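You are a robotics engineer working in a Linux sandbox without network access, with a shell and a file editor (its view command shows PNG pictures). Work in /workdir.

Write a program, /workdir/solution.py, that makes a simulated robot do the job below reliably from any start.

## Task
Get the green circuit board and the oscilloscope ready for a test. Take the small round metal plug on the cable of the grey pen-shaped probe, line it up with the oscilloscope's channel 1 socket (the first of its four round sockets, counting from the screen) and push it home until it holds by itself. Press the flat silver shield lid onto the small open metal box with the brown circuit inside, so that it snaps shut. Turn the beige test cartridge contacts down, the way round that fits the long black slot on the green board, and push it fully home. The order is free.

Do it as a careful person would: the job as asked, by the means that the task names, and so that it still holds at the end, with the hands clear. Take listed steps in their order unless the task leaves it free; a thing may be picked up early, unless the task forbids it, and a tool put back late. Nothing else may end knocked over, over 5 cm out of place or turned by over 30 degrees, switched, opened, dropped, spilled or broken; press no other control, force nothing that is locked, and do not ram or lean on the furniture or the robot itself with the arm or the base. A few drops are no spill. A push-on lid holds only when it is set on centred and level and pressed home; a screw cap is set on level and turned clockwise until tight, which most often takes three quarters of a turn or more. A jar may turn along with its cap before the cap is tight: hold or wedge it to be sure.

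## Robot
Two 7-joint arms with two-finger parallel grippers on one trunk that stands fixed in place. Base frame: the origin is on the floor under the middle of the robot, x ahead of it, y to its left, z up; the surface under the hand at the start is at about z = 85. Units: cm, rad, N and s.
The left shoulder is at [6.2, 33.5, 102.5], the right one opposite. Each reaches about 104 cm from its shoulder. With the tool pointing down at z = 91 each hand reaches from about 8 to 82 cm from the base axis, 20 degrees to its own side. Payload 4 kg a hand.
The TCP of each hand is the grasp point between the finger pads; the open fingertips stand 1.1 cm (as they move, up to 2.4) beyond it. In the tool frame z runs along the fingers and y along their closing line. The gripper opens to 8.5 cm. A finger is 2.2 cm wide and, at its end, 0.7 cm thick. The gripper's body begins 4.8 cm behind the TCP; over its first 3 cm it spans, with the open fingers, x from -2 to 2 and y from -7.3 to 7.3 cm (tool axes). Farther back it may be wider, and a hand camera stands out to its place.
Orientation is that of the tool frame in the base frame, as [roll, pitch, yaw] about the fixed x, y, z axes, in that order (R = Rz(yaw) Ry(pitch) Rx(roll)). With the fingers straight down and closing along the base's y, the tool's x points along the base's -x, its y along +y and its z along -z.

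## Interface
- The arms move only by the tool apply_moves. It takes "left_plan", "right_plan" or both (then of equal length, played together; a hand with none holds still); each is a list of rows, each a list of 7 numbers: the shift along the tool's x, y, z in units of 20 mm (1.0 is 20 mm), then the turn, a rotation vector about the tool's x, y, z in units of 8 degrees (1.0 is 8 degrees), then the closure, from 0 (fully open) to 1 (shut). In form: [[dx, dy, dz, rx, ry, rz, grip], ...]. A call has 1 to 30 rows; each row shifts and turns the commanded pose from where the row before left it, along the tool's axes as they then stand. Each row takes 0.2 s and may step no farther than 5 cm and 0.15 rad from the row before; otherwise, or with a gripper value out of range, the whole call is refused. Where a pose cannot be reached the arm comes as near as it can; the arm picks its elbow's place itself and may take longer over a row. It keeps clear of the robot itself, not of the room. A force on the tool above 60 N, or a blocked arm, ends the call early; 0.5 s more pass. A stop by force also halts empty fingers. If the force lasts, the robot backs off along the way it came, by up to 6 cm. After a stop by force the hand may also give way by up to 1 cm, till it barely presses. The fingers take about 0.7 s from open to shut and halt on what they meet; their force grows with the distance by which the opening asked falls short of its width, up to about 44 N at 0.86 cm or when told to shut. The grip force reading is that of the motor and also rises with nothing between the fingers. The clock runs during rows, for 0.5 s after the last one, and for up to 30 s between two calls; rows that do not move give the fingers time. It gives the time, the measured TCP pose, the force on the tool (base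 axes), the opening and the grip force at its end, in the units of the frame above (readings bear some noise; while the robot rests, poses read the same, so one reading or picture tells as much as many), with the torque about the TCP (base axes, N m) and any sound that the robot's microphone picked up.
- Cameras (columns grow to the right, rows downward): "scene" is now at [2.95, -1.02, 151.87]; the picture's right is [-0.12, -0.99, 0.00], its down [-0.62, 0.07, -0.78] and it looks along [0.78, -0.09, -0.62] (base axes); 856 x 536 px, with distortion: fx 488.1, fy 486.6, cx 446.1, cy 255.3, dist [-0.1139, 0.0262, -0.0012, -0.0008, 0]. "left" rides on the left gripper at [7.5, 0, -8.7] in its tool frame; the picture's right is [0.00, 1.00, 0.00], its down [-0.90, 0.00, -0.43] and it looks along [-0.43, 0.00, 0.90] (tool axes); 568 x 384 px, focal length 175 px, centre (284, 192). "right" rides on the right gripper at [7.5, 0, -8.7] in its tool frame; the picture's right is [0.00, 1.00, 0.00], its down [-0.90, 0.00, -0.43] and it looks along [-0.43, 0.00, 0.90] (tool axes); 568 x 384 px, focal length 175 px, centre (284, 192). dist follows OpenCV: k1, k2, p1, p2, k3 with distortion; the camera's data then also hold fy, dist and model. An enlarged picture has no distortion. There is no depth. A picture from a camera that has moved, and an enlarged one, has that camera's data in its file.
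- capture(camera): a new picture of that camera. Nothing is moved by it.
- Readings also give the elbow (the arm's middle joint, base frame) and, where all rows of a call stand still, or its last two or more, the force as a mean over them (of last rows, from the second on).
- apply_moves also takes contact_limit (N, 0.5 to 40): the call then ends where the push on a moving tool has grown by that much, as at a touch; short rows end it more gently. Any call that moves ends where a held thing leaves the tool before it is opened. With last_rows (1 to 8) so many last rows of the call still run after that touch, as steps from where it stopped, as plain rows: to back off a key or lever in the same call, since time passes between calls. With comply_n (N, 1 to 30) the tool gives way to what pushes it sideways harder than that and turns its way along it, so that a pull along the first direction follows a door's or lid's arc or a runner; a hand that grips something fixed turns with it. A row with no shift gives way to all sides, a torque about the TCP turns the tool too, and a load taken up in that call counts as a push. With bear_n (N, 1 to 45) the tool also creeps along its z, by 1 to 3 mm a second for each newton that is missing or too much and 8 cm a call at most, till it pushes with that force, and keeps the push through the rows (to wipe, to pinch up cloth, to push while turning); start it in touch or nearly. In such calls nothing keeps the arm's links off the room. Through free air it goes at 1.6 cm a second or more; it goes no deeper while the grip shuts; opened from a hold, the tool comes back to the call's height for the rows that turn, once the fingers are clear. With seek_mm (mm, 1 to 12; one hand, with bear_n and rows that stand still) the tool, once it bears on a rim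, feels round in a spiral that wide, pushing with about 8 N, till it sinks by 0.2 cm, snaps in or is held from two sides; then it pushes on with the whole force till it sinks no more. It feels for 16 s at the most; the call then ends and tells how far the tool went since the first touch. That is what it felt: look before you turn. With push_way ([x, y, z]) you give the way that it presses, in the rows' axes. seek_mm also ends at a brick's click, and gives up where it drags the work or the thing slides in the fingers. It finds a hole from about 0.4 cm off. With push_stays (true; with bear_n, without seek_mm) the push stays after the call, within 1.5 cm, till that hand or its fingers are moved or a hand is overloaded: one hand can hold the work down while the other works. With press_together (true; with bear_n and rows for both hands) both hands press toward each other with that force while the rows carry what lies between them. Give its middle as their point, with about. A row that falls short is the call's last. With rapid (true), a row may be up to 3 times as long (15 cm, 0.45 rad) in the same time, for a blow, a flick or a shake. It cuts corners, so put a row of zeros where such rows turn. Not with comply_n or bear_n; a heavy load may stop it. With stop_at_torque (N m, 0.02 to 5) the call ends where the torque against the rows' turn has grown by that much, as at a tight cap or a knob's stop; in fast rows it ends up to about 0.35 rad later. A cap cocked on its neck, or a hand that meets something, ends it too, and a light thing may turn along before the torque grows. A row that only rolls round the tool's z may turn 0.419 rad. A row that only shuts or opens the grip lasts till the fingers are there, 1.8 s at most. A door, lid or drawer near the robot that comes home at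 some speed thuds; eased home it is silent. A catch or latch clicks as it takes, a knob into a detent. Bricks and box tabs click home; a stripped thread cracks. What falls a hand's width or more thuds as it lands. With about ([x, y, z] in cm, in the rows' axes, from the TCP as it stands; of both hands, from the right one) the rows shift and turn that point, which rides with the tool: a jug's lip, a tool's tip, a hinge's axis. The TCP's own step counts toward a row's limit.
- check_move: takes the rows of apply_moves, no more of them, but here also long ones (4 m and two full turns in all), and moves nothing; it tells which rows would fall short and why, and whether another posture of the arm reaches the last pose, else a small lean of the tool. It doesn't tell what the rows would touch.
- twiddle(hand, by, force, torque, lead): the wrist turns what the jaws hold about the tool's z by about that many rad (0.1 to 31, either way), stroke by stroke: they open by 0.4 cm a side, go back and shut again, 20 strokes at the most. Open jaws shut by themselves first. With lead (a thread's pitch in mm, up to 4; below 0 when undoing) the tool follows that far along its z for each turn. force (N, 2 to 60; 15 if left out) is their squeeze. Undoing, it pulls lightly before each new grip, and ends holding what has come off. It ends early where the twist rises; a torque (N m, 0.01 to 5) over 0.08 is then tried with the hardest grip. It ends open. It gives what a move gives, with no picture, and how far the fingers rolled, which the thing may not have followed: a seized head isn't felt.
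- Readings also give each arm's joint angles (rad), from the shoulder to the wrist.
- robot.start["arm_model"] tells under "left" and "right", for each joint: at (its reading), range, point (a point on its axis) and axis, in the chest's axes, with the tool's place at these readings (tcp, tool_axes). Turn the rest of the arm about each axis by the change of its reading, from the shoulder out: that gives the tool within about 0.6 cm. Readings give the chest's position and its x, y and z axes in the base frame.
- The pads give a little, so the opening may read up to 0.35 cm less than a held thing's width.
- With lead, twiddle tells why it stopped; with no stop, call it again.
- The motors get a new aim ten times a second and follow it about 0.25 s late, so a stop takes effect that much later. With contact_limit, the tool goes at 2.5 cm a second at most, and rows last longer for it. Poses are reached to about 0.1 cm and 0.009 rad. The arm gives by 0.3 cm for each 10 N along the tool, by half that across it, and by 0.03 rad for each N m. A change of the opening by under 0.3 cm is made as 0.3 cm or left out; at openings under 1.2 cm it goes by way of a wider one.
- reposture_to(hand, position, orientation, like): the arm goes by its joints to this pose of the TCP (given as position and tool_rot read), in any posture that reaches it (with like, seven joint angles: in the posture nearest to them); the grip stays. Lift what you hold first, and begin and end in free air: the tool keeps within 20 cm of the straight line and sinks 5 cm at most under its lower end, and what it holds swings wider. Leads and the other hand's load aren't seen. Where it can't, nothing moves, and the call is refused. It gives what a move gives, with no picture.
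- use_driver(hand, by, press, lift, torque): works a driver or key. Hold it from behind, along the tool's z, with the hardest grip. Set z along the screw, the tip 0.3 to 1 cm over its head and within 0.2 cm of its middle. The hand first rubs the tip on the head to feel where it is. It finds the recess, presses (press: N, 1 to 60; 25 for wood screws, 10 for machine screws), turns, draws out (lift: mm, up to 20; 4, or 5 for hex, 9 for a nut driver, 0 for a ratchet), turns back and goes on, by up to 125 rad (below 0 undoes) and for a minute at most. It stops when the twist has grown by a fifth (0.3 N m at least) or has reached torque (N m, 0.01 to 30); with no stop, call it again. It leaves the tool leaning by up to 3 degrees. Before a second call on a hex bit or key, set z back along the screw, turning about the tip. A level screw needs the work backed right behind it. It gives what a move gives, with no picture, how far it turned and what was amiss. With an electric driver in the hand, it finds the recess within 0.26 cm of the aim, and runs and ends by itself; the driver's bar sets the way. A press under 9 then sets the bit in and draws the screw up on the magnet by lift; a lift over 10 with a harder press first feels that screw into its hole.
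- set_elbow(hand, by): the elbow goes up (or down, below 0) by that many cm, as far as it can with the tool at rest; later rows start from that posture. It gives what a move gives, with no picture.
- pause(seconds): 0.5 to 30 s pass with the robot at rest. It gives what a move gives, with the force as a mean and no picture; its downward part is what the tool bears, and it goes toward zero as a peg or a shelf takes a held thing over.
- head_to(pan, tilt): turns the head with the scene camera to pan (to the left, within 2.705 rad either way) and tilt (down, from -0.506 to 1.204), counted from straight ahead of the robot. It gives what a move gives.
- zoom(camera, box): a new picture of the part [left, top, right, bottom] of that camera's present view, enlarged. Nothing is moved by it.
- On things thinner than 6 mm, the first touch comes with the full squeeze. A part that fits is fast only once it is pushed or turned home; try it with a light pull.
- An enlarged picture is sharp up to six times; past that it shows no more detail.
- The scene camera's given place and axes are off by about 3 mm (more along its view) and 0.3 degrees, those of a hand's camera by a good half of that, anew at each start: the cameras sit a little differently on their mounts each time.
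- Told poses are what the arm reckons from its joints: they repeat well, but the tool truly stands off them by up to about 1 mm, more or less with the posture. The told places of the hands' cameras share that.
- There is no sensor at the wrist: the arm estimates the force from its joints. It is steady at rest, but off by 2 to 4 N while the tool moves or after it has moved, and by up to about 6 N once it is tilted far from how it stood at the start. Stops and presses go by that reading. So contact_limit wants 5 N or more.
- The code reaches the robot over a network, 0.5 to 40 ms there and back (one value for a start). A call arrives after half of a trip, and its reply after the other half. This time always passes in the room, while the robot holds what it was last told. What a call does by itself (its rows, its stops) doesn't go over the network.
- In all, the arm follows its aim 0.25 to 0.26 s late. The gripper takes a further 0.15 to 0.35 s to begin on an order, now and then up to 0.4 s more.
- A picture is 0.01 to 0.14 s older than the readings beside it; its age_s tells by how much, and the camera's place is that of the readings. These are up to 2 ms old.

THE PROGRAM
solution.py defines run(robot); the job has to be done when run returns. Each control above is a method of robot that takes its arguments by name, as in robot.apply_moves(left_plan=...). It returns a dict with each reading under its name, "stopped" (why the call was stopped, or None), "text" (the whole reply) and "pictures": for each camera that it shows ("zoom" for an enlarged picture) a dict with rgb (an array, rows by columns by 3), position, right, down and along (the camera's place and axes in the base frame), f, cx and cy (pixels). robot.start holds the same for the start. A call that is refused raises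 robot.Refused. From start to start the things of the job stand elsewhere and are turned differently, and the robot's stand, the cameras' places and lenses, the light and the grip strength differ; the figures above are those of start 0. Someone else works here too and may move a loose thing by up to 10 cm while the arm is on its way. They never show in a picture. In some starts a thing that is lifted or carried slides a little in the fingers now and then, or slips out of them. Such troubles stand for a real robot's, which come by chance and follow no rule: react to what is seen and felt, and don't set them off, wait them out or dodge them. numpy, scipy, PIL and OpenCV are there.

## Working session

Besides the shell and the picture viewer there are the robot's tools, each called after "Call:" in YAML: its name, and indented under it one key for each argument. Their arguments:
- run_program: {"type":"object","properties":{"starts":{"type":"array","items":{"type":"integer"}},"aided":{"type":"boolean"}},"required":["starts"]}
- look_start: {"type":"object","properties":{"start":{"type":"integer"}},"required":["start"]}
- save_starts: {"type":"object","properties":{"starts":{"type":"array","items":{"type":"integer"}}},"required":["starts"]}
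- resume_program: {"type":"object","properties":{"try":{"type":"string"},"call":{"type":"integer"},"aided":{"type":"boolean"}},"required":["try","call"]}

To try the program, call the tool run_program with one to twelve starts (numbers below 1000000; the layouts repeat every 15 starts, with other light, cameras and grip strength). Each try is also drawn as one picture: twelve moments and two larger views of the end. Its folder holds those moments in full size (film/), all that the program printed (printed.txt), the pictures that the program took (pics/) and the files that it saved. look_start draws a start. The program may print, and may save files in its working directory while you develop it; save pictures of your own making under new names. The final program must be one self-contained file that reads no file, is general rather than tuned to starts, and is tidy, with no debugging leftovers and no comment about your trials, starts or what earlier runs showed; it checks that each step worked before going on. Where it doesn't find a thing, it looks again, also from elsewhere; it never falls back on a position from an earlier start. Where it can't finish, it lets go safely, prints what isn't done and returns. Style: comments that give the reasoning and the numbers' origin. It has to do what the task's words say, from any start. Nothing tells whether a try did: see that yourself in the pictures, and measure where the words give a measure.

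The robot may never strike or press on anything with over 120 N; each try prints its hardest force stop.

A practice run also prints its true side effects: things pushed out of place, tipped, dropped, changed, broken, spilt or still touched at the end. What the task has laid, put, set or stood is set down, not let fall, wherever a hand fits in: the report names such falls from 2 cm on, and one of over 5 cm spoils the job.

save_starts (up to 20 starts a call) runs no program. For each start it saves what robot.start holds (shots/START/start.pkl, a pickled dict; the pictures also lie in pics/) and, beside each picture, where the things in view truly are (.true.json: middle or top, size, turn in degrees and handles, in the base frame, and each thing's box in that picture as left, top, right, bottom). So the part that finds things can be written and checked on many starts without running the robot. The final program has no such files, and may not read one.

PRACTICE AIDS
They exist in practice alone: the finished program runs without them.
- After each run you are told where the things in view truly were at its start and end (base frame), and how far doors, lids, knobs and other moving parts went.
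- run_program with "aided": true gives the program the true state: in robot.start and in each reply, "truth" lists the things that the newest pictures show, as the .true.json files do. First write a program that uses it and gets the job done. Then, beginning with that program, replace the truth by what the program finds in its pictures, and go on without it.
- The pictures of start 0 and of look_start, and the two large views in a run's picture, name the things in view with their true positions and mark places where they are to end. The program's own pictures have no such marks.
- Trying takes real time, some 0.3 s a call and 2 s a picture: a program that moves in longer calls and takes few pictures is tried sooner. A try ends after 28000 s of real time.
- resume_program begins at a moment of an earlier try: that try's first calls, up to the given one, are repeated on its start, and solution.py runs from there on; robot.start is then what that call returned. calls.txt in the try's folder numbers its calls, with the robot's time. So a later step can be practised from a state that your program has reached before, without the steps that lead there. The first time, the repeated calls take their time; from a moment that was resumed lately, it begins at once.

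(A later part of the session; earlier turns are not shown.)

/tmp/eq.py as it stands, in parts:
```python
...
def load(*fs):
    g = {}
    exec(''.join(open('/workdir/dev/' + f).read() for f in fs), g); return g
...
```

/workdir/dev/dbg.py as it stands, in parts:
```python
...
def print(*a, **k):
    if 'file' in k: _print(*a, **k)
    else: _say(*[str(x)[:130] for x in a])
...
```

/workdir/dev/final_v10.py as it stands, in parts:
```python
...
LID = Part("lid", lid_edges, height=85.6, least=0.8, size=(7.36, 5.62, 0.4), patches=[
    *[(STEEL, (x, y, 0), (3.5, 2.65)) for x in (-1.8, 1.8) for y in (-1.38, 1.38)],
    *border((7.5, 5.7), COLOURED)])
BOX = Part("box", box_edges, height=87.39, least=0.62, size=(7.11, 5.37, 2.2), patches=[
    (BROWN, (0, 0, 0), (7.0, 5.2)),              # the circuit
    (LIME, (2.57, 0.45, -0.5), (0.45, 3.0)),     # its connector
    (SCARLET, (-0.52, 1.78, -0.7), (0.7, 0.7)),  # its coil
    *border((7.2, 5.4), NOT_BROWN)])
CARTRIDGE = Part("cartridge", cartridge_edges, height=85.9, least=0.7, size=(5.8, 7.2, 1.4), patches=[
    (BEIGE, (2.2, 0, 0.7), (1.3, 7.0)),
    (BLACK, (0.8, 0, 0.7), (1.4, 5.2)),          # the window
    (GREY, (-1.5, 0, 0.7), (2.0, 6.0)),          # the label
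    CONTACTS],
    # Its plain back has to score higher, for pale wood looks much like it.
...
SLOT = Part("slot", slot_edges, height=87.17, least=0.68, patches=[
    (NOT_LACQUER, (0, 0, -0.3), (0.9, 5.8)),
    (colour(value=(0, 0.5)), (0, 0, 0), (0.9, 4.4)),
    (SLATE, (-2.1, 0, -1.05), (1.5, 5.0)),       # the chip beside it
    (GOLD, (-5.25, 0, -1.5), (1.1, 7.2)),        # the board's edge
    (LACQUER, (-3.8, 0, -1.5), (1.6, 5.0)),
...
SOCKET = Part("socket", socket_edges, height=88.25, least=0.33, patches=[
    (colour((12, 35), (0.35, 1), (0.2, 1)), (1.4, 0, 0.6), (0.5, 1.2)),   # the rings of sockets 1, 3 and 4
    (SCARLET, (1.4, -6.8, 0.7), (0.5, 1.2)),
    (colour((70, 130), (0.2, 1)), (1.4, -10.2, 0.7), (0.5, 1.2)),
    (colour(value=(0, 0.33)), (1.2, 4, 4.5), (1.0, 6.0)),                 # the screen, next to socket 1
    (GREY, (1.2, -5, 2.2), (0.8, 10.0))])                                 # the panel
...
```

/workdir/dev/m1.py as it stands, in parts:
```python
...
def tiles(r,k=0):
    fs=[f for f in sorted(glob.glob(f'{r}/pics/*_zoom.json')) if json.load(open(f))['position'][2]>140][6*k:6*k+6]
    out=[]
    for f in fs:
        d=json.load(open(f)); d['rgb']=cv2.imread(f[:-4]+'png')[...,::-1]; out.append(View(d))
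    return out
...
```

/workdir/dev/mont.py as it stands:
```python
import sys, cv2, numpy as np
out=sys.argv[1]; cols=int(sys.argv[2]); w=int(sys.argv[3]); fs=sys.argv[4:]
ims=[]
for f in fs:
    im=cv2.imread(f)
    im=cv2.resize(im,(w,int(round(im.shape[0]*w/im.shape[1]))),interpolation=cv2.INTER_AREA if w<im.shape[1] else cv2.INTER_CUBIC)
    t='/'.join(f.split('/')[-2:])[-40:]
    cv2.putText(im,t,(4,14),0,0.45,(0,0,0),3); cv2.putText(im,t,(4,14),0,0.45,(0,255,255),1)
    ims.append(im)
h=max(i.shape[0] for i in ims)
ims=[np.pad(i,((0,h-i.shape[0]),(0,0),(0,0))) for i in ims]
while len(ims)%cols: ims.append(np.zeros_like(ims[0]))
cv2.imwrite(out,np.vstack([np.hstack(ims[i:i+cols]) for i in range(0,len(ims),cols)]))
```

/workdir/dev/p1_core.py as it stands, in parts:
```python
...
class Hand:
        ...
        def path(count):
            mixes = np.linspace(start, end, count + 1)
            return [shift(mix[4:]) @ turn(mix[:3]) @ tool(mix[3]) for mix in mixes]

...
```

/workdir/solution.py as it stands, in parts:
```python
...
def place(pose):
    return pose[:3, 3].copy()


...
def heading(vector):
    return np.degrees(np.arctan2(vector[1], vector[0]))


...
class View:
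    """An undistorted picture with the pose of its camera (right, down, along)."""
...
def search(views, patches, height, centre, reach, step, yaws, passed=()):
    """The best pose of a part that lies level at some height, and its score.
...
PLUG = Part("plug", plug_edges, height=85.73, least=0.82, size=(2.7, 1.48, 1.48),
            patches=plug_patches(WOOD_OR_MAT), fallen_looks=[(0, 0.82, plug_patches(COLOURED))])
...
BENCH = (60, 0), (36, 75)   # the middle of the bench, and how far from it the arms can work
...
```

View /workdir/view/m.png

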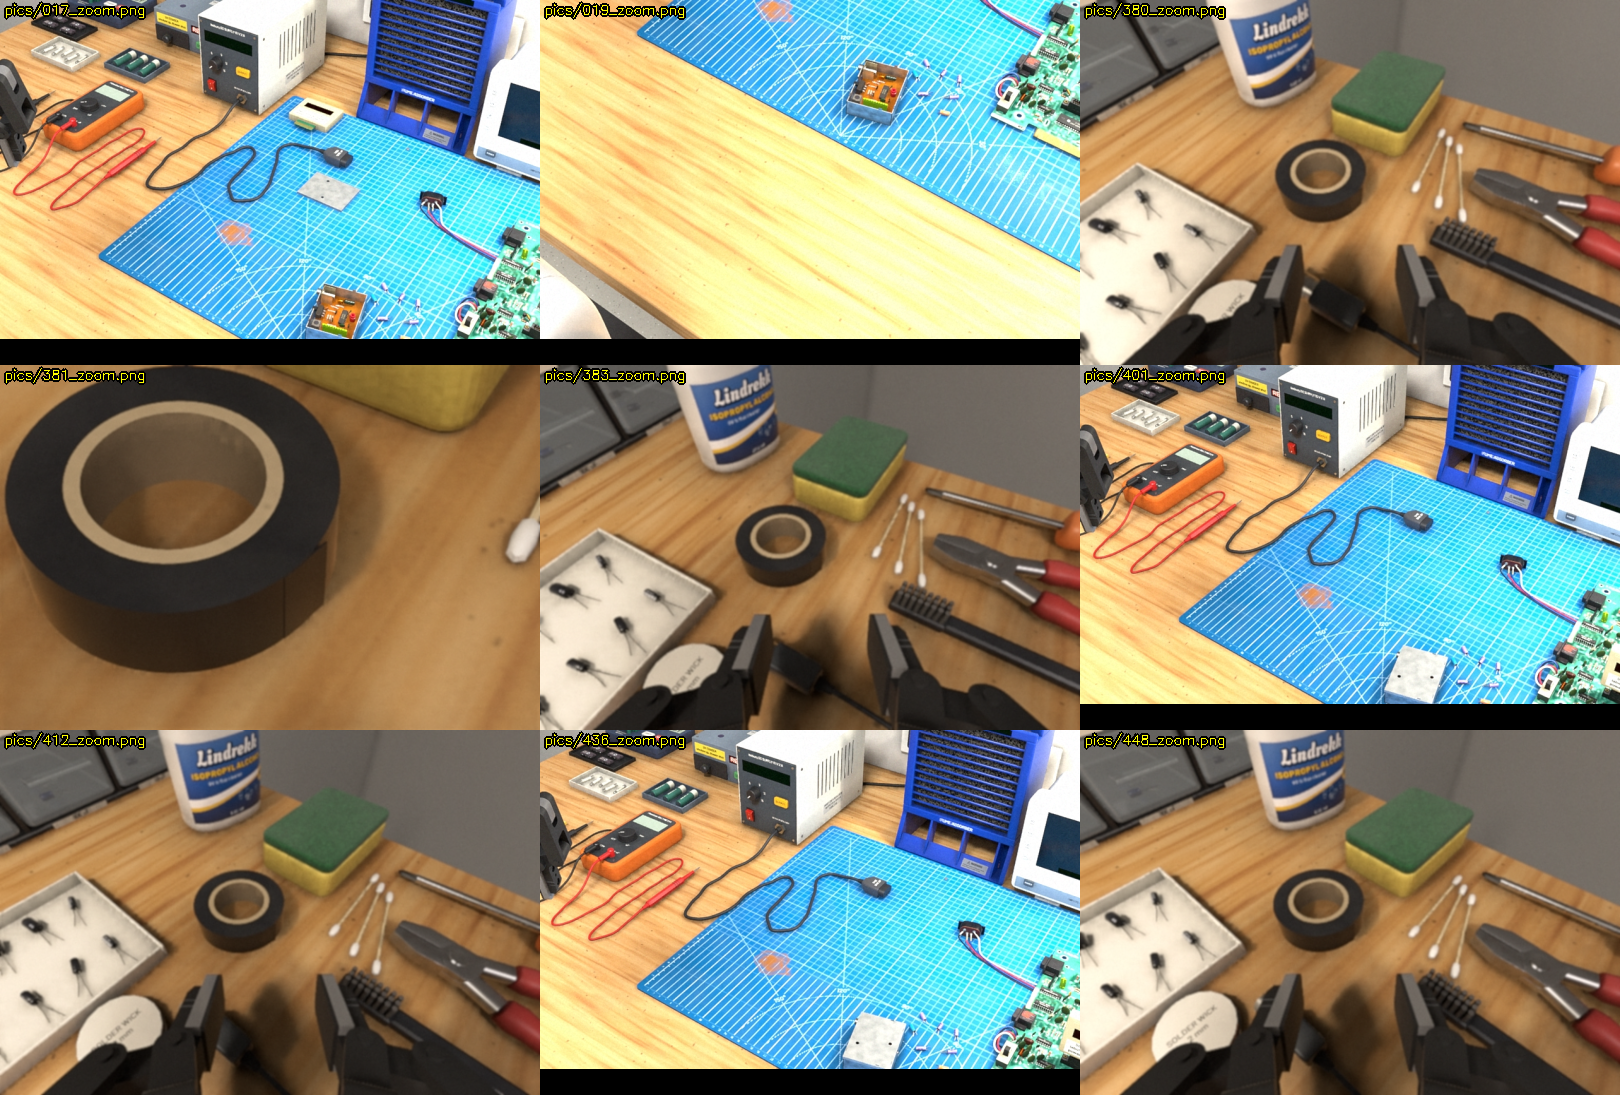

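```bash
cd /workdir && cat > dev/q1.py <<'E'
exec(open('/workdir/solution.py').read())
import json,glob,os
np.set_printoptions(precision=2,suppress=True,linewidth=170)
def pic(r,n):
    f=f'{r}/pics/{n}_zoom.json'; d=json.load(open(f)); d['rgb']=cv2.imread(f[:-4]+'png')[...,::-1]; return View(d)
r='runs/038_start131'
for names in ('013 015 017 019 022 024','396 398 401 403 405 407'):
    T=[pic(r,n) for n in names.split()]
    passed=[]
    for k in range(4):
        p,s=search(T,PLUG.patches,PLUG.height,*BENCH,0.3,range(0,360,10),passed)
        p2,s2=search(T,PLUG.patches,PLUG.height,place(p),(.8,.8),0.1,heading(p[:,0])+np.arange(-10,11,2))
        print(place(p),round(s,2),place(p2),round(heading(p2[:,0])),round(s2,2)); passed.append(place(p))
    p2,s2=search(T,PLUG.patches,PLUG.height,(70.7,-49),(1.5,1.5),0.1,np.arange(-10,11,2)); print('true',place(p2),s2)
    for patch in PLUG.patches: 
        print('   ',round(search(T,[patch],PLUG.height,place(p2),(0.01,0.01),0.1,[heading(p2[:,0])])[1],2),end='')
    print()
for n in '380 383 412 448'.split():
    V=[pic(r,n)]; passed=[]
    for k in range(3):
        p,s=search(V,PLUG.patches,PLUG.height,(74,-55),(11,11),0.3,range(0,360,10),passed)
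        p2,s2=search(V,PLUG.patches,PLUG.height,place(p),(.8,.8),0.1,heading(p[:,0])+np.arange(-10,11,2))
        print(n,place(p),round(s,2),place(p2),round(heading(p2[:,0])),round(s2,2)); passed.append(place(p))
E
python3 dev/q1.py; P=runs/038_start131/pics; python3 dev/mont.py view/m.png 2 856 $P/013_zoom.png $P/000_scene.png
```

```text
[ 74.4  -57.3   85.73] 0.85 [ 74.2  -57.    85.73] -54 0.89
[ 75.3  -54.3   85.73] 0.81 [ 75.3  -54.3   85.73] 2 0.86
[ 64.2  -54.3   85.73] 0.8 [ 63.9  -54.4   85.73] 98 0.82
[78.9  16.8  85.73] 0.8 [78.9  16.9  85.73] -18 0.84
true [ 70.4  -48.8   85.73] 0.61314857
    0.08    1.0    0.26    0.94    1.0    0.97    1.0    1.0
[ 74.4  -57.3   85.73] 0.85 [ 74.3  -57.2   85.73] -50 0.89
[ 75.3  -54.3   85.73] 0.81 [ 75.   -54.5   85.73] 10 0.86
[78.9  16.8  85.73] 0.81 [78.9  16.9  85.73] -18 0.85
[ 64.2  -54.3   85.73] 0.81 [ 64.1  -54.5   85.73] 100 0.83
true [ 70.4  -48.8   85.73] 0.65309244
    0.11    1.0    0.31    0.96    0.99    0.98    1.0    0.99
380 [ 77.6  -54.7   85.73] 0.83 [ 77.5  -54.6   85.73] -46 0.85
380 [ 74.   -56.5   85.73] 0.82 [ 74.1  -56.1   85.73] -80 0.84
380 [ 64.4  -55.6   85.73] 0.82 [ 64.4  -55.6   85.73] -10 0.84
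383 [ 64.4  -55.6   85.73] 0.81 [ 64.4  -55.6   85.73] -10 0.83
383 [ 63.8  -61.6   85.73] 0.79 [ 63.9  -61.7   85.73] 172 0.85
383 [ 71.   -49.    85.73] 0.78 [ 70.9  -49.1   85.73] -4 0.79
412 [ 66.5  -55.3   85.73] 0.8 [ 66.3  -55.1   85.73] -98 0.82
412 [ 63.8  -61.6   85.73] 0.78 [ 63.9  -61.6   85.73] 174 0.85
412 [ 72.8  -48.1   85.73] 0.78 [ 72.7  -48.    85.73] -90 0.81
448 [ 66.5  -55.6   85.73] 0.8 [ 66.2  -55.3   85.73] -92 0.81
448 [ 72.5  -48.1   85.73] 0.79 [ 72.5  -48.2   85.73] -86 0.81
448 [ 74.3  -57.1   85.73] 0.77 [ 74.2  -56.9   85.73] -54 0.79
```

View /workdir/view/m.png

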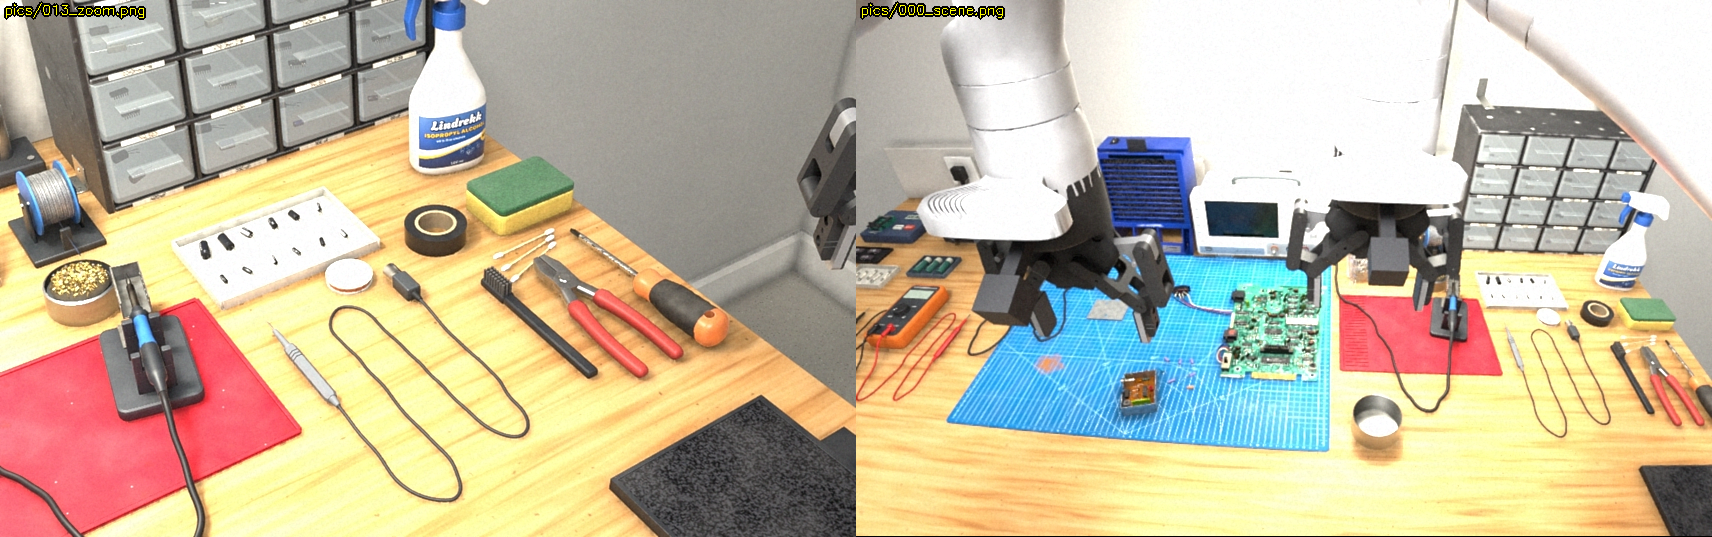

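```bash
cd /workdir && ls runs | sed 's/_start.*//' | sort | uniq -c | tr '\n' ' '; echo; nproc; sed -n '25,256p' runs/038_start131/calls.txt | awk '{printf "%s:%s:%s ", $1,$2,substr($4,1,1)} END{print ""}'; python3 - <<'E'
import json,glob,os
for f in sorted(glob.glob('/workdir/runs/038_start131/pics/*_zoom.json')):
    d=json.load(open(f)); n=os.path.basename(f)[:3]
    if 170<int(n)<345: print(n,[round(x) for x in d['position']],round(d['f']),end=' | ')
E
```

```text
      1 002       1 003       1 004       1 005       1 006       1 007       1 008       1 009       1 010       1 011       1 012       1 013       1 014       1 015       1 016       4 017      11 018       3 019       4 020       6 021      12 022       1 023      12 024       1 025      12 026      12 027      12 028      12 029      12 030       6 031      11 032      12 033       8 034      10 035       8 036      12 037      12 038 
2
25:32.7:h 26:32.7:z 27:34.0:h 28:34.0:z 29:35.5:h 30:35.5:z 31:36.9:h 32:36.9:z 33:41.0:r 34:43.4:a 35:43.4:z 36:44.9:a 37:44.9:z 38:46.5:a 39:46.5:z 40:49.6:a 41:49.6:z 42:51.2:a 43:51.2:z 44:52.7:a 45:52.7:z 46:56.1:a 47:58.6:r 48:60.9:a 49:61.0:z 50:62.5:a 51:62.5:z 52:64.0:a 53:64.0:z 54:67.2:a 55:67.2:z 56:68.8:a 57:68.8:z 58:70.3:a 59:70.3:z 60:73.7:a 61:77.8:r 62:79.7:a 63:79.7:z 64:79.8:z 65:80.6:a 66:83.5:a 67:85.9:a 68:87.4:a 69:87.4:z 70:87.6:z 71:88.5:a 72:89.8:a 73:89.8:z 74:91.0:a 75:92.5:a 76:95.4:a 77:96.7:a 78:97.8:a 79:101.0:a 80:102.1:a 81:103.2:a 82:104.7:a 83:105.8:a 84:111.5:a 85:111.5:z 86:117.4:a 87:117.4:z 88:117.9:z 89:125.2:a 90:125.2:z 91:125.7:z 92:128.0:a 93:129.3:a 94:129.4:z 95:131.5:a 96:133.0:a 97:136.0:a 98:137.3:a 99:138.4:a 100:141.4:a 101:142.5:a 102:143.6:a 103:145.1:a 104:146.0:a 105:146.9:a 106:146.9:z 107:147.5:z 108:150.5:a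 109:150.5:z 110:151.1:z 111:154.6:a 112:155.9:a 113:155.9:z 114:158.3:a 115:159.8:a 116:162.9:a 117:165.0:a 118:166.1:a 119:167.8:a 120:167.8:z 121:167.9:z 122:174.1:a 123:175.2:a 124:176.3:a 125:177.8:a 126:178.7:a 127:179.6:a 128:179.6:z 129:180.2:z 130:183.5:a 131:183.5:z 132:184.2:z 133:187.2:a 134:188.5:a 135:188.6:z 136:190.8:a 137:192.3:a 138:195.5:a 139:197.6:a 140:198.9:a 141:200.2:a 142:201.7:a 143:203.2:a 144:204.5:a 145:208.2:a 146:209.4:h 147:209.4:z 148:210.9:h 149:210.9:z 150:212.4:h 151:212.4:z 152:213.7:h 153:213.7:z 154:215.2:h 155:215.2:z 156:216.7:h 157:216.7:z 158:221.7:r 159:223.6:a 160:223.6:z 161:224.2:z 162:226.9:a 163:226.9:z 164:227.5:z 165:230.6:a 166:231.9:a 167:231.9:z 168:233.8:a 169:235.3:a 170:238.2:a 171:240.2:a 172:241.3:a 173:244.7:a 174:245.9:h 175:245.9:z 176:247.4:h 177:247.4:z 178:248.9:h 179:248.9:z 180:250.2:h 181:250.2:z 182:251.7:h 183:251.7:z 184:253.2:h 185:253.2:z 186:257.1:a 187:257.1:z 188:257.2:z 189:259.2:a 190:260.5:a 191:261.8:a 192:263.1:a 193:264.4:a 194:265.5:a 195:267.4:a 196:268.9:a 197:268.9:z 198:273.3:a 199:276.6:a 200:277.9:h 201:277.9:z 202:279.3:h 203:279.4:z 204:280.8:h 205:280.8:z 206:282.1:h 207:282.1:z 208:283.6:h 209:283.6:z 210:285.0:h 211:285.0:z 212:288.4:r 213:290.8:a 214:290.8:z 215:293.2:a 216:293.2:z 217:294.8:a 218:294.8:z 219:298.1:a 220:298.1:z 221:300.4:a 222:300.4:z 223:301.9:a 224:301.9:z 225:305.3:a 226:308.1:r 227:310.4:a 228:310.4:z 229:312.9:a 230:312.9:z 231:314.5:a 232:314.5:z 233:317.6:a 234:317.6:z 235:319.4:a 236:319.4:z 237:320.9:a 238:320.9:z 239:324.3:a 240:327.2:a 241:329.3:h 242:329.3:z 243:330.8:h 244:330.8:z 245:332.2:h 246:332.2:z 247:333.5:h 248:333.5:z 249:335.0:h 250:335.0:z 251:336.5:h 252:336.5:z 253:339.6:r 254:342.0:a 255:342.0:z 256:343.5:a 
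174 [2, -5, 152] 1134 | 176 [3, 0, 152] 1134 | 178 [2, 5, 152] 1134 | 180 [0, 4, 150] 1134 | 182 [2, 0, 150] 1134 | 184 [0, -4, 150] 1134 | 188 [57, 31, 104] 281 | 189 [57, 31, 104] 776 | 191 [56, 31, 106] 286 | 192 [56, 31, 106] 790 | 195 [58, 31, 102] 763 | 204 [2, -5, 152] 1134 | 207 [3, 0, 152] 1134 | 209 [2, 5, 152] 1134 | 211 [0, 4, 150] 1134 | 213 [2, 0, 150] 1134 | 215 [0, -4, 150] 1134 | 217 [59, 31, 100] 1034 | 218 [59, 31, 100] 599 | 228 [60, 32, 101] 700 | 233 [2, -5, 152] 1134 | 235 [3, 0, 152] 1134 | 237 [2, 5, 152] 1134 | 239 [0, 4, 150] 1134 | 241 [2, 0, 150] 1134 | 243 [0, -4, 150] 1134 | 246 [62, 12, 119] 460 | 249 [62, 12, 123] 460 | 251 [62, 12, 123] 460 | 253 [62, 46, 119] 460 | 255 [62, 46, 123] 460 | 257 [62, 46, 124] 460 | 262 [62, -12, 119] 451 | 264 [62, -12, 123] 451 | 266 [62, -12, 124] 451 | 268 [62, -46, 119] 451 | 270 [62, -46, 123] 451 | 272 [62, -46, 123] 451 | 277 [2, -5, 152] 1134 | 279 [3, 0, 152] 1134 | 281 [2, 5, 152] 1134 | 283 [0, 4, 150] 1134 | 285 [2, 0, 150] 1134 | 287 [0, -4, 150] 1134 | 290 [62, 12, 119] 460 | 292 [62, 12, 123] 460 | 295 [62, 12, 124] 460 | 297 [62, 46, 119] 460 | 299 [62, 46, 123] 460 | 301 [62, 46, 124] 460 | 305 [62, -12, 119] 451 | 307 [62, -12, 123] 451 | 309 [62, -12, 124] 451 | 312 [62, -46, 119] 451 | 314 [62, -46, 123] 451 | 316 [62, -46, 123] 451 | 321 [83, 54, 104] 282 | 322 [83, 54, 104] 929 | 325 [87, 54, 101] 753 | 334 [85, 52, 103] 551 | 340 [42, 17, 104] 552 | 344 [42, 9, 104] 552 | 
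```

```bash
cd /workdir && ls shots | wc -l; cat > dev/q2.py <<'E'
exec(open('/workdir/solution.py').read())
import json,glob,os,pickle
np.set_printoptions(precision=2,suppress=True,linewidth=170)
best={}
for r in sorted(glob.glob('/workdir/runs/0[2-3]*_start*')):
    s=int(r.split('start')[1]); fs=sorted(glob.glob(r+'/pics/*_zoom.json'))
    ds=[(f,json.load(open(f))) for f in fs[:12]]
    heads=[(f,d) for f,d in ds if d['position'][2]>140][:6]
    if len(heads)==6 and abs(heads[0][1]['along'][1]+.44)<.03 and int(r.split('/')[-1][:3]) not in (34,35,36): best[s]=(r,[f for f,d in heads])
pickle.dump(best,open('/workdir/dev/tiles.pkl','wb'))
rows=[]
for s,(r,fs) in sorted(best.items()):
    im=cv2.imread(fs[5][:-4]+'png')[...,::-1]
    wood=np.median(im[200:400,300:600].reshape(-1,3),0)
    allm=np.median(np.concatenate([cv2.imread(f[:-4]+'png')[...,::-1].reshape(-1,3)[::50] for f in fs]),0)
    rows.append((wood[1],s,wood,allm))
for g,s,w,a in sorted(rows,key=lambda x:x[0]): print(s,w.astype(int),a.astype(int),end=' | ')
print(len(rows))
E
python3 dev/q2.py
```

```text
15
85 [139 103  63] [109  89  65] | 125 [147 111  69] [106  88  66] | 97 [161 114  66] [123  95  66] | 57 [153 115  74] [115  94  73] | 56 [144 118  77] [117 103  81] | 120 [158 119  73] [120 100  74] | 17 [155 120  75] [111  96  73] | 116 [153 121  77] [120 106  79] | 118 [157 121  74] [117 101  75] | 47 [155 122  77] [113  97  73] | 121 [164 123  75] [124 102  75] | 30 [178 125  76] [137 104  75] | 52 [154 125  80] [117 103  79] | 83 [164 125  81] [116  97  76] | 38 [158 126  82] [111  98  77] | 103 [168 126  75] [128 104  74] | 107 [160 126  80] [117 100  77] | 119 [159 126  84] [119 104  83] | 135 [165 126  76] [126 105  77] | 29 [170 127  80] [131 105  79] | 43 [157 127  81] [118 104  80] | 50 [168 127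  82] [124 102  79] | 76 [170 127  78] [129 104  78] | 81 [162 127  84] [122 105  84] | 129 [167 127  80] [129 105  79] | 20 [168 128  78] [121 101  75] | 34 [161 128  81] [123 107  81] | 31 [170 129  82] [132 108  82] | 100 [172 129  81] [137 113  85] | 113 [167 129  81] [120 100  76] | 114 [177 129  79] [137 109  80] | 49 [171 130  81] [131 108  80] | 82 [165 130  82] [126 108  82] | 99 [168 130  81] [130 109  81] | 63 [155 131  85] [117 108  84] | 71 [170 131  81] [138 116  85] | 79 [168 131  84] [127 110  84] | 80 [180 131  81] [129 104  77] | 96 [162 131  80] [126 107  79] | 111 [180 131  78] [139 106  77] | 117 [170 132  81] [130 111  80] | 136 [173 132  82] [136 109  81] | 88 [174 133  84] [135 112  84] | 110 [170 133  84] [126 107  81] | 112 [170 133  81] [131 111  81] | 28 [168 134  84] [128 113  85] | 130 [171 134  85] [137 117  90] | 134 [173 134  87] [133 112  87] | 138 [176 134  83] [137 111  84] | 98 [178 137  89] [127 107  84] | 69 [183 138  87] [140 115  86] | 95 [188 138  82] [139 111  78] | 16 [169 139  90] [131 116  90] | 75 [176 139  90] [136 117  90] | 104 [179 140  85] [138 115  85] | 54 [184 142  89] [142 117  89] | 60 [172 142  95] [135 122  94] | 126 [190 142  86] [145 118  86] | 19 [182 145  91] [140 121  91] | 66 [180 145  91] [140 121  91] | 48 [187 146  92] [142 119  91] | 64 [195 146  89] [148 122  88] | 128 [193 146  91] [137 115  86] | 58 [182 149  98] [138 124  97] | 59 [195 149  92] [149 125  91] | 67 [200 150  92] [155 126  93] | 115 [196 150  92] [161 132  96] | 84 [200 152  95] [153 125  94] | 93 [194 152 101] [150 127 100] | 109 [194 152  98] [149 128  98] | 108 [194 153  97] [150 128  96] | 51 [192 154 102] [150 128 101] | 77 [200 154  96] [148 123  91] | 78 [203 154 101] [157 130 100] | 61 [198 155 102] [149 129 101] | 92 [205 155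  96] [152 124  92] | 137 [193 155 101] [143 125  97] | 22 [207 157  95] [163 133  94] | 106 [203 157  95] [158 131  95] | 68 [206 159  97] [150 126  91] | 70 [204 159 103] [168 141 108] | 127 [191 159 105] [146 132 104] | 132 [201 160 105] [154 134 103] | 62 [204 161 102] [152 130  97] | 72 [206 161 105] [161 136 105] | 122 [209 161 102] [155 130  98] | 102 [211 163  99] [165 139  99] | 139 [193 163 105] [148 137 104] | 105 [215 164 103] [165 140 103] | 140 [206 165 108] [151 134 103] | 123 [208 166 111] [162 139 109] | 133 [209 168 109] [160 142 109] | 40 [225 171 110] [183 151 113] | 94 [219 176 114] [169 150 114] | 124 [224 178 117] [173 151 117] | 131 [255 249 159] [250 224 166] | 96
```

Call:
save_starts:
  starts: [1000,1001,1002,1003,1004,1005,1006,1007,1008,1009,1010,1011,1012,1013,1014,1015,1016,1017,1018,1019]

```text
shots/1000: start.pkl, pics/000_scene.true.json, pics/000_right.true.json, pics/000_left.true.json
shots/1001: start.pkl, pics/000_scene.true.json, pics/000_right.true.json, pics/000_left.true.json
shots/1002: start.pkl, pics/000_scene.true.json, pics/000_right.true.json, pics/000_left.true.json
shots/1003: start.pkl, pics/000_scene.true.json, pics/000_right.true.json, pics/000_left.true.json
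shots/1004: start.pkl, pics/000_scene.true.json, pics/000_right.true.json, pics/000_left.true.json
shots/1005: start.pkl, pics/000_scene.true.json, pics/000_right.true.json, pics/000_left.true.json
shots/1006: start.pkl, pics/000_scene.true.json, pics/000_right.true.json, pics/000_left.true.json
shots/1007: start.pkl, pics/000_scene.true.json, pics/000_right.true.json, pics/000_left.true.json
shots/1008: start.pkl, pics/000_scene.true.json, pics/000_right.true.json, pics/000_left.true.json
shots/1009: start.pkl, pics/000_scene.true.json, pics/000_right.true.json, pics/000_left.true.json
shots/1010: start.pkl, pics/000_scene.true.json, pics/000_right.true.json, pics/000_left.true.json
shots/1011: start.pkl, pics/000_scene.true.json, pics/000_right.true.json, pics/000_left.true.json
shots/1012: start.pkl, pics/000_scene.true.json, pics/000_right.true.json, pics/000_left.true.json
shots/1013: start.pkl, pics/000_scene.true.json, pics/000_right.true.json, pics/000_left.true.json
shots/1014: start.pkl, pics/000_scene.true.json, pics/000_right.true.json, pics/000_left.true.json
shots/1015: start.pkl, pics/000_scene.true.json, pics/000_right.true.json, pics/000_left.true.json
shots/1016: start.pkl, pics/000_scene.true.json, pics/000_right.true.json, pics/000_left.true.json
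shots/1017: start.pkl, pics/000_scene.true.json, pics/000_right.true.json, pics/000_left.true.json
shots/1018: start.pkl, pics/000_scene.true.json, pics/000_right.true.json, pics/000_left.true.json
shots/1019: start.pkl, pics/000_scene.true.json, pics/000_right.true.json, pics/000_left.true.json
```

```bash
cd /workdir; cat > dev/q3.py <<'E'
import cv2,glob,numpy as np,pickle,json
best=pickle.load(open('/workdir/dev/tiles.pkl','rb'))
rows=[]
for s,(r,fs) in sorted(best.items()):
    g=lambda f: cv2.imread(f).mean(2)
    tiles=np.median([g(f[:-4]+'png') for f in fs])
    st=[np.median(g(f'{r}/pics/000_{c}.png')) for c in('scene','left','right')]
    mean=g(f'{r}/pics/000_scene.png').mean()
    z=sorted(glob.glob(r+'/pics/*_zoom.json'))[:8]; ds=[json.load(open(f)) for f in z]
    L=[f for f,d in zip(z,ds) if d['position'][2]<140 and d['position'][1]>0][0]; R=[f for f,d in zip(z,ds) if d['position'][2]<140 and d['position'][1]<0][0]
    w=[np.median(g(f[:-4]+'png')[:100,200:370]) for f in (L,R)]
    rows.append([s,tiles,st[0],mean,st[1],w[0],st[2],w[1]])
rows=np.array(rows); np.set_printoptions(precision=2,suppress=True,linewidth=170)
print('tiles, start scene med, mean, left start, left wood, right start, right wood')
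print(np.percentile(rows[:,1:],[0,2,10,50,90,98,100],axis=0))
print(np.corrcoef(rows[:,1:].T))
print(rows[rows[:,0]==131]); 
for a,b in((2,1),(4,5),(6,7)): print(np.percentile(rows[:,a]/rows[:,b],[0,5,50,95,100]))
E
python3 dev/q3.py
```

```text
tiles, start scene med, mean, left start, left wood, right start, right wood
[[ 87.33  91.67  91.42  66.67  83.    67.67 108.  ]
 [ 94.37  94.23  93.49  74.27  89.33  69.9  111.6 ]
 [ 99.   100.17  98.42  83.5   99.    76.17 119.17]
 [111.33 115.83 112.78  97.5  115.17  90.83 142.33]
 [130.67 136.5  133.22 118.17 138.67 107.83 164.5 ]
 [144.53 147.57 143.61 129.6  145.83 113.43 174.53]
 [201.   206.33 193.56 142.67 172.   120.67 185.67]]
[[1.   0.98 0.97 0.58 0.56 0.61 0.53]
 [0.98 1.   0.99 0.58 0.58 0.61 0.54]
 [0.97 0.99 1.   0.6  0.59 0.61 0.54]
 [0.58 0.58 0.6  1.   0.87 0.59 0.53]
 [0.56 0.58 0.59 0.87 1.   0.56 0.52]
 [0.61 0.61 0.61 0.59 0.56 1.   0.81]
 [0.53 0.54 0.54 0.53 0.52 0.81 1.  ]]
[[131.   201.   206.33 193.56  96.   116.67 111.67 150.  ]]
[0.96 0.98 1.02 1.07 1.12]
[0.71 0.75 0.85 0.94 1.1 ]
[0.53 0.57 0.65 0.74 0.76]
```

Call:
save_starts:
  starts: [1020,1021,1022,1023,1024,1025,1026,1027,1028,1029,1030,1031,1032,1033,1034,1035,1036,1037,1038,1039]

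```text
shots/1020: start.pkl, pics/000_scene.true.json, pics/000_right.true.json, pics/000_left.true.json
shots/1021: start.pkl, pics/000_scene.true.json, pics/000_right.true.json, pics/000_left.true.json
shots/1022: start.pkl, pics/000_scene.true.json, pics/000_right.true.json, pics/000_left.true.json
shots/1023: start.pkl, pics/000_scene.true.json, pics/000_right.true.json, pics/000_left.true.json
shots/1024: start.pkl, pics/000_scene.true.json, pics/000_right.true.json, pics/000_left.true.json
shots/1025: start.pkl, pics/000_scene.true.json, pics/000_right.true.json, pics/000_left.true.json
shots/1026: start.pkl, pics/000_scene.true.json, pics/000_right.true.json, pics/000_left.true.json
shots/1027: start.pkl, pics/000_scene.true.json, pics/000_right.true.json, pics/000_left.true.json
shots/1028: start.pkl, pics/000_scene.true.json, pics/000_right.true.json, pics/000_left.true.json
shots/1029: start.pkl, pics/000_scene.true.json, pics/000_right.true.json, pics/000_left.true.json
shots/1030: start.pkl, pics/000_scene.true.json, pics/000_right.true.json, pics/000_left.true.json
shots/1031: start.pkl, pics/000_scene.true.json, pics/000_right.true.json, pics/000_left.true.json
shots/1032: start.pkl, pics/000_scene.true.json, pics/000_right.true.json, pics/000_left.true.json
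shots/1033: start.pkl, pics/000_scene.true.json, pics/000_right.true.json, pics/000_left.true.json
shots/1034: start.pkl, pics/000_scene.true.json, pics/000_right.true.json, pics/000_left.true.json
shots/1035: start.pkl, pics/000_scene.true.json, pics/000_right.true.json, pics/000_left.true.json
shots/1036: start.pkl, pics/000_scene.true.json, pics/000_right.true.json, pics/000_left.true.json
shots/1037: start.pkl, pics/000_scene.true.json, pics/000_right.true.json, pics/000_left.true.json
shots/1038: start.pkl, pics/000_scene.true.json, pics/000_right.true.json, pics/000_left.true.json
shots/1039: start.pkl, pics/000_scene.true.json, pics/000_right.true.json, pics/000_left.true.json
```

Call:
save_starts:
  starts: [1040,1041,1042,1043,1044,1045,1046,1047,1048,1049,1050,1051,1052,1053,1054,1055,1056,1057,1058,1059]

```text
shots/1040: start.pkl, pics/000_scene.true.json, pics/000_right.true.json, pics/000_left.true.json
shots/1041: start.pkl, pics/000_scene.true.json, pics/000_right.true.json, pics/000_left.true.json
shots/1042: start.pkl, pics/000_scene.true.json, pics/000_right.true.json, pics/000_left.true.json
shots/1043: start.pkl, pics/000_scene.true.json, pics/000_right.true.json, pics/000_left.true.json
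shots/1044: start.pkl, pics/000_scene.true.json, pics/000_right.true.json, pics/000_left.true.json
shots/1045: start.pkl, pics/000_scene.true.json, pics/000_right.true.json, pics/000_left.true.json
shots/1046: start.pkl, pics/000_scene.true.json, pics/000_right.true.json, pics/000_left.true.json
shots/1047: start.pkl, pics/000_scene.true.json, pics/000_right.true.json, pics/000_left.true.json
shots/1048: start.pkl, pics/000_scene.true.json, pics/000_right.true.json, pics/000_left.true.json
shots/1049: start.pkl, pics/000_scene.true.json, pics/000_right.true.json, pics/000_left.true.json
shots/1050: start.pkl, pics/000_scene.true.json, pics/000_right.true.json, pics/000_left.true.json
shots/1051: start.pkl, pics/000_scene.true.json, pics/000_right.true.json, pics/000_left.true.json
shots/1052: start.pkl, pics/000_scene.true.json, pics/000_right.true.json, pics/000_left.true.json
shots/1053: start.pkl, pics/000_scene.true.json, pics/000_right.true.json, pics/000_left.true.json
shots/1054: start.pkl, pics/000_scene.true.json, pics/000_right.true.json, pics/000_left.true.json
shots/1055: start.pkl, pics/000_scene.true.json, pics/000_right.true.json, pics/000_left.true.json
shots/1056: start.pkl, pics/000_scene.true.json, pics/000_right.true.json, pics/000_left.true.json
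shots/1057: start.pkl, pics/000_scene.true.json, pics/000_right.true.json, pics/000_left.true.json
shots/1058: start.pkl, pics/000_scene.true.json, pics/000_right.true.json, pics/000_left.true.json
shots/1059: start.pkl, pics/000_scene.true.json, pics/000_right.true.json, pics/000_left.true.json
```

Call:
save_starts:
  starts: [1060,1061,1062,1063,1064,1065,1066,1067,1068,1069,1070,1071,1072,1073,1074,1075,1076,1077,1078,1079]

```text
shots/1060: start.pkl, pics/000_scene.true.json, pics/000_right.true.json, pics/000_left.true.json
shots/1061: start.pkl, pics/000_scene.true.json, pics/000_right.true.json, pics/000_left.true.json
shots/1062: start.pkl, pics/000_scene.true.json, pics/000_right.true.json, pics/000_left.true.json
shots/1063: start.pkl, pics/000_scene.true.json, pics/000_right.true.json, pics/000_left.true.json
shots/1064: start.pkl, pics/000_scene.true.json, pics/000_right.true.json, pics/000_left.true.json
shots/1065: start.pkl, pics/000_scene.true.json, pics/000_right.true.json, pics/000_left.true.json
shots/1066: start.pkl, pics/000_scene.true.json, pics/000_right.true.json, pics/000_left.true.json
shots/1067: start.pkl, pics/000_scene.true.json, pics/000_right.true.json, pics/000_left.true.json
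shots/1068: start.pkl, pics/000_scene.true.json, pics/000_right.true.json, pics/000_left.true.json
shots/1069: start.pkl, pics/000_scene.true.json, pics/000_right.true.json, pics/000_left.true.json
shots/1070: start.pkl, pics/000_scene.true.json, pics/000_right.true.json, pics/000_left.true.json
shots/1071: start.pkl, pics/000_scene.true.json, pics/000_right.true.json, pics/000_left.true.json
shots/1072: start.pkl, pics/000_scene.true.json, pics/000_right.true.json, pics/000_left.true.json
shots/1073: start.pkl, pics/000_scene.true.json, pics/000_right.true.json, pics/000_left.true.json
shots/1074: start.pkl, pics/000_scene.true.json, pics/000_right.true.json, pics/000_left.true.json
shots/1075: start.pkl, pics/000_scene.true.json, pics/000_right.true.json, pics/000_left.true.json
shots/1076: start.pkl, pics/000_scene.true.json, pics/000_right.true.json, pics/000_left.true.json
shots/1077: start.pkl, pics/000_scene.true.json, pics/000_right.true.json, pics/000_left.true.json
shots/1078: start.pkl, pics/000_scene.true.json, pics/000_right.true.json, pics/000_left.true.json
shots/1079: start.pkl, pics/000_scene.true.json, pics/000_right.true.json, pics/000_left.true.json
```

Call:
save_starts:
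  starts: [1080,1081,1082,1083,1084,1085,1086,1087,1088,1089,1090,1091,1092,1093,1094,1095,1096,1097,1098,1099]

```text
shots/1080: start.pkl, pics/000_scene.true.json, pics/000_right.true.json, pics/000_left.true.json
shots/1081: start.pkl, pics/000_scene.true.json, pics/000_right.true.json, pics/000_left.true.json
shots/1082: start.pkl, pics/000_scene.true.json, pics/000_right.true.json, pics/000_left.true.json
shots/1083: start.pkl, pics/000_scene.true.json, pics/000_right.true.json, pics/000_left.true.json
shots/1084: start.pkl, pics/000_scene.true.json, pics/000_right.true.json, pics/000_left.true.json
shots/1085: start.pkl, pics/000_scene.true.json, pics/000_right.true.json, pics/000_left.true.json
shots/1086: start.pkl, pics/000_scene.true.json, pics/000_right.true.json, pics/000_left.true.json
shots/1087: start.pkl, pics/000_scene.true.json, pics/000_right.true.json, pics/000_left.true.json
shots/1088: start.pkl, pics/000_scene.true.json, pics/000_right.true.json, pics/000_left.true.json
shots/1089: start.pkl, pics/000_scene.true.json, pics/000_right.true.json, pics/000_left.true.json
shots/1090: start.pkl, pics/000_scene.true.json, pics/000_right.true.json, pics/000_left.true.json
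shots/1091: start.pkl, pics/000_scene.true.json, pics/000_right.true.json, pics/000_left.true.json
shots/1092: start.pkl, pics/000_scene.true.json, pics/000_right.true.json, pics/000_left.true.json
shots/1093: start.pkl, pics/000_scene.true.json, pics/000_right.true.json, pics/000_left.true.json
shots/1094: start.pkl, pics/000_scene.true.json, pics/000_right.true.json, pics/000_left.true.json
shots/1095: start.pkl, pics/000_scene.true.json, pics/000_right.true.json, pics/000_left.true.json
shots/1096: start.pkl, pics/000_scene.true.json, pics/000_right.true.json, pics/000_left.true.json
shots/1097: start.pkl, pics/000_scene.true.json, pics/000_right.true.json, pics/000_left.true.json
shots/1098: start.pkl, pics/000_scene.true.json, pics/000_right.true.json, pics/000_left.true.json
shots/1099: start.pkl, pics/000_scene.true.json, pics/000_right.true.json, pics/000_left.true.json
```

```bash
cd /workdir; cat > dev/q4.py <<'E'
import cv2,glob,numpy as np,pickle,json
np.set_printoptions(precision=0,suppress=True,linewidth=170)
rows=[]
for r in sorted(glob.glob('/workdir/shots/1???')):
    rows.append([int(r.split('/')[-1])]+[np.median(cv2.imread(f'{r}/pics/000_{c}.png').mean(2)) for c in('scene','left','right')])
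rows=np.array(rows); print(len(rows)); print(np.percentile(rows[:,1:],[0,2,10,50,90,98,100],axis=0).T)
for k,c in enumerate(('scene','left','right'),1):
    o=rows[rows[:,k].argsort()]; print(c,'dark',[(int(a[0]),int(a[k])) for a in o[:4]],'bright',[(int(a[0]),int(a[k])) for a in o[-4:]])
E
python3 dev/q4.py; cat runs/038_start131/pics/000_scene.json
```

```text
100
[[ 87.  96. 100. 113. 130. 141. 148.]
 [ 62.  76.  81.  95. 108. 120. 136.]
 [ 66.  71.  77.  89. 102. 116. 134.]]
scene dark [(1089, 87), (1065, 93), (1076, 96), (1005, 97)] bright [(1093, 139), (1011, 141), (1000, 147), (1043, 147)]
left dark [(1099, 62), (1004, 76), (1036, 76), (1062, 77)] bright [(1050, 114), (1038, 119), (1013, 128), (1085, 135)]
right dark [(1076, 66), (1075, 70), (1047, 71), (1006, 72)] bright [(1013, 115), (1049, 116), (1073, 122), (1050, 134)]
{"position": [3.11, 0.42, 152.14], "right": [0.0481, -0.9988, 0.0], "down": [-0.5935, -0.0286, -0.8043], "along": [0.8034, 0.0387, -0.5942], "f": 491.8, "cx": 446.1, "cy": 255.3, "fy": 490.3, "dist": [-0.1139, 0.0262, -0.0012, -0.0008, 0], "model": "radial", "age_s": 0.045}
```

```bash
cd /workdir && cat > dev/q5.py <<'E'
import sys
exec(open('/workdir/dev/final_v10.py').read())
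import json,glob,os,pickle,time
cv2.setNumThreads(1)
np.set_printoptions(precision=2,suppress=True,linewidth=170)
best=pickle.load(open('/workdir/dev/tiles.pkl','rb'))
def tiles(s,normal=True,gain=1.0):
    r,fs=best[s]; out=[]
    e=np.median(np.clip(cv2.imread(f'{r}/pics/000_scene.png')*float(gain),0,255).mean(2))/114 if normal else 1
    for f in fs:
        d=json.load(open(f)); d['rgb']=np.clip(cv2.imread(f[:-4]+'png')[...,::-1]*float(gain),0,255)/e; out.append(View(d))
    return out
def top(T,part,n=2):
    passed=[];res=[]
    for k in range(n):
        p,s=search(T,part.patches,part.height,*BENCH,0.3,range(0,360,10),passed)
        p2,s2=search(T,part.patches,part.height,place(p),(.8,.8),0.1,heading(p[:,0])+np.arange(-10,11,2))
        res.append(np.r_[place(p2)[:2],heading(p2[:,0]),s2]); passed.append(place(p))
    return res
PARTS=(LID,BOX,CARTRIDGE,SLOT,SOCKET,PLUG)
if __name__=='__main__':
  for s in map(int,sys.argv[1:]):
    for normal in (False,True):
        T=tiles(s,normal); t=time.time()
        print(s,'norm' if normal else 'raw ',' | '.join('%s %.0f,%.0f %.2f/%.2f'%(p.name[:4],*a[:2],a[3],b[3]) for p in PARTS for a,b in [top(T,p)]),'%.0fs'%(time.time()-t),flush=True)
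E
python3 dev/q5.py 131 124 94 & python3 dev/q5.py 85 125 40 > /tmp/b.txt; wait; cat /tmp/b.txt
```

```text
131 raw  lid 72,42 0.98/0.77 | box 52,29 0.61/0.46 | cart 88,54 0.65/0.55 | slot 63,8 0.47/0.42 | sock 90,11 0.81/0.37 | plug 74,-57 0.89/0.86 20s
131 norm lid 72,42 0.98/0.77 | box 52,29 0.83/0.46 | cart 88,54 0.68/0.55 | slot 63,8 0.79/0.65 | sock 90,11 0.82/0.34 | plug 71,-49 0.99/0.94 20s
124 raw  lid 72,37 0.99/0.80 | box 47,6 0.75/0.40 | cart 88,48 0.90/0.57 | slot 77,1 0.83/0.71 | sock 90,5 0.85/0.35 | plug 70,-54 0.98/0.84 20s
124 norm lid 72,37 0.99/0.80 | box 47,6 0.83/0.42 | cart 88,48 0.92/0.49 | slot 77,1 0.87/0.75 | sock 90,5 0.85/0.34 | plug 70,-54 0.99/0.85 20s
94 raw  lid 72,37 0.99/0.76 | box 47,6 0.75/0.40 | cart 88,49 0.89/0.47 | slot 77,1 0.83/0.69 | sock 90,5 0.82/0.31 | plug 70,-54 0.98/0.86 19s
94 norm lid 72,37 0.99/0.76 | box 47,6 0.81/0.42 | cart 88,49 0.91/0.53 | slot 77,1 0.87/0.74 | sock 90,5 0.82/0.38 | plug 70,-54 0.99/0.85 18s
85 raw  lid 71,42 0.99/0.71 | box 63,36 0.86/0.43 | cart 86,53 0.88/0.51 | slot 59,10 0.87/0.74 | sock 88,11 0.83/0.32 | plug 70,-48 0.97/0.86 19s
85 norm lid 71,42 0.99/0.75 | box 63,36 0.86/0.44 | cart 86,53 0.87/0.51 | slot 59,10 0.87/0.72 | sock 88,11 0.83/0.37 | plug 69,-48 0.98/0.86 20s
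125 raw  lid 72,32 0.97/0.69 | box 64,28 0.84/0.43 | cart 88,44 0.91/0.49 | slot 60,-0 0.88/0.73 | sock 90,1 0.88/0.32 | plug 70,-59 0.98/0.86 20s
125 norm lid 72,32 0.98/0.74 | box 64,28 0.84/0.44 | cart 88,44 0.90/0.49 | slot 60,-0 0.87/0.69 | sock 90,1 0.88/0.32 | plug 70,-59 0.99/0.86 20s
40 raw  lid 73,42 0.99/0.74 | box 64,36 0.82/0.40 | cart 89,54 0.88/0.59 | slot 60,9 0.84/0.66 | sock 90,10 0.80/0.35 | plug 71,-50 0.97/0.89 19s
40 norm lid 73,42 0.99/0.76 | box 64,36 0.85/0.40 | cart 89,54 0.90/0.49 | slot 60,9 0.85/0.70 | sock 90,10 0.80/0.40 | plug 70,-50 0.99/0.88 18s
```

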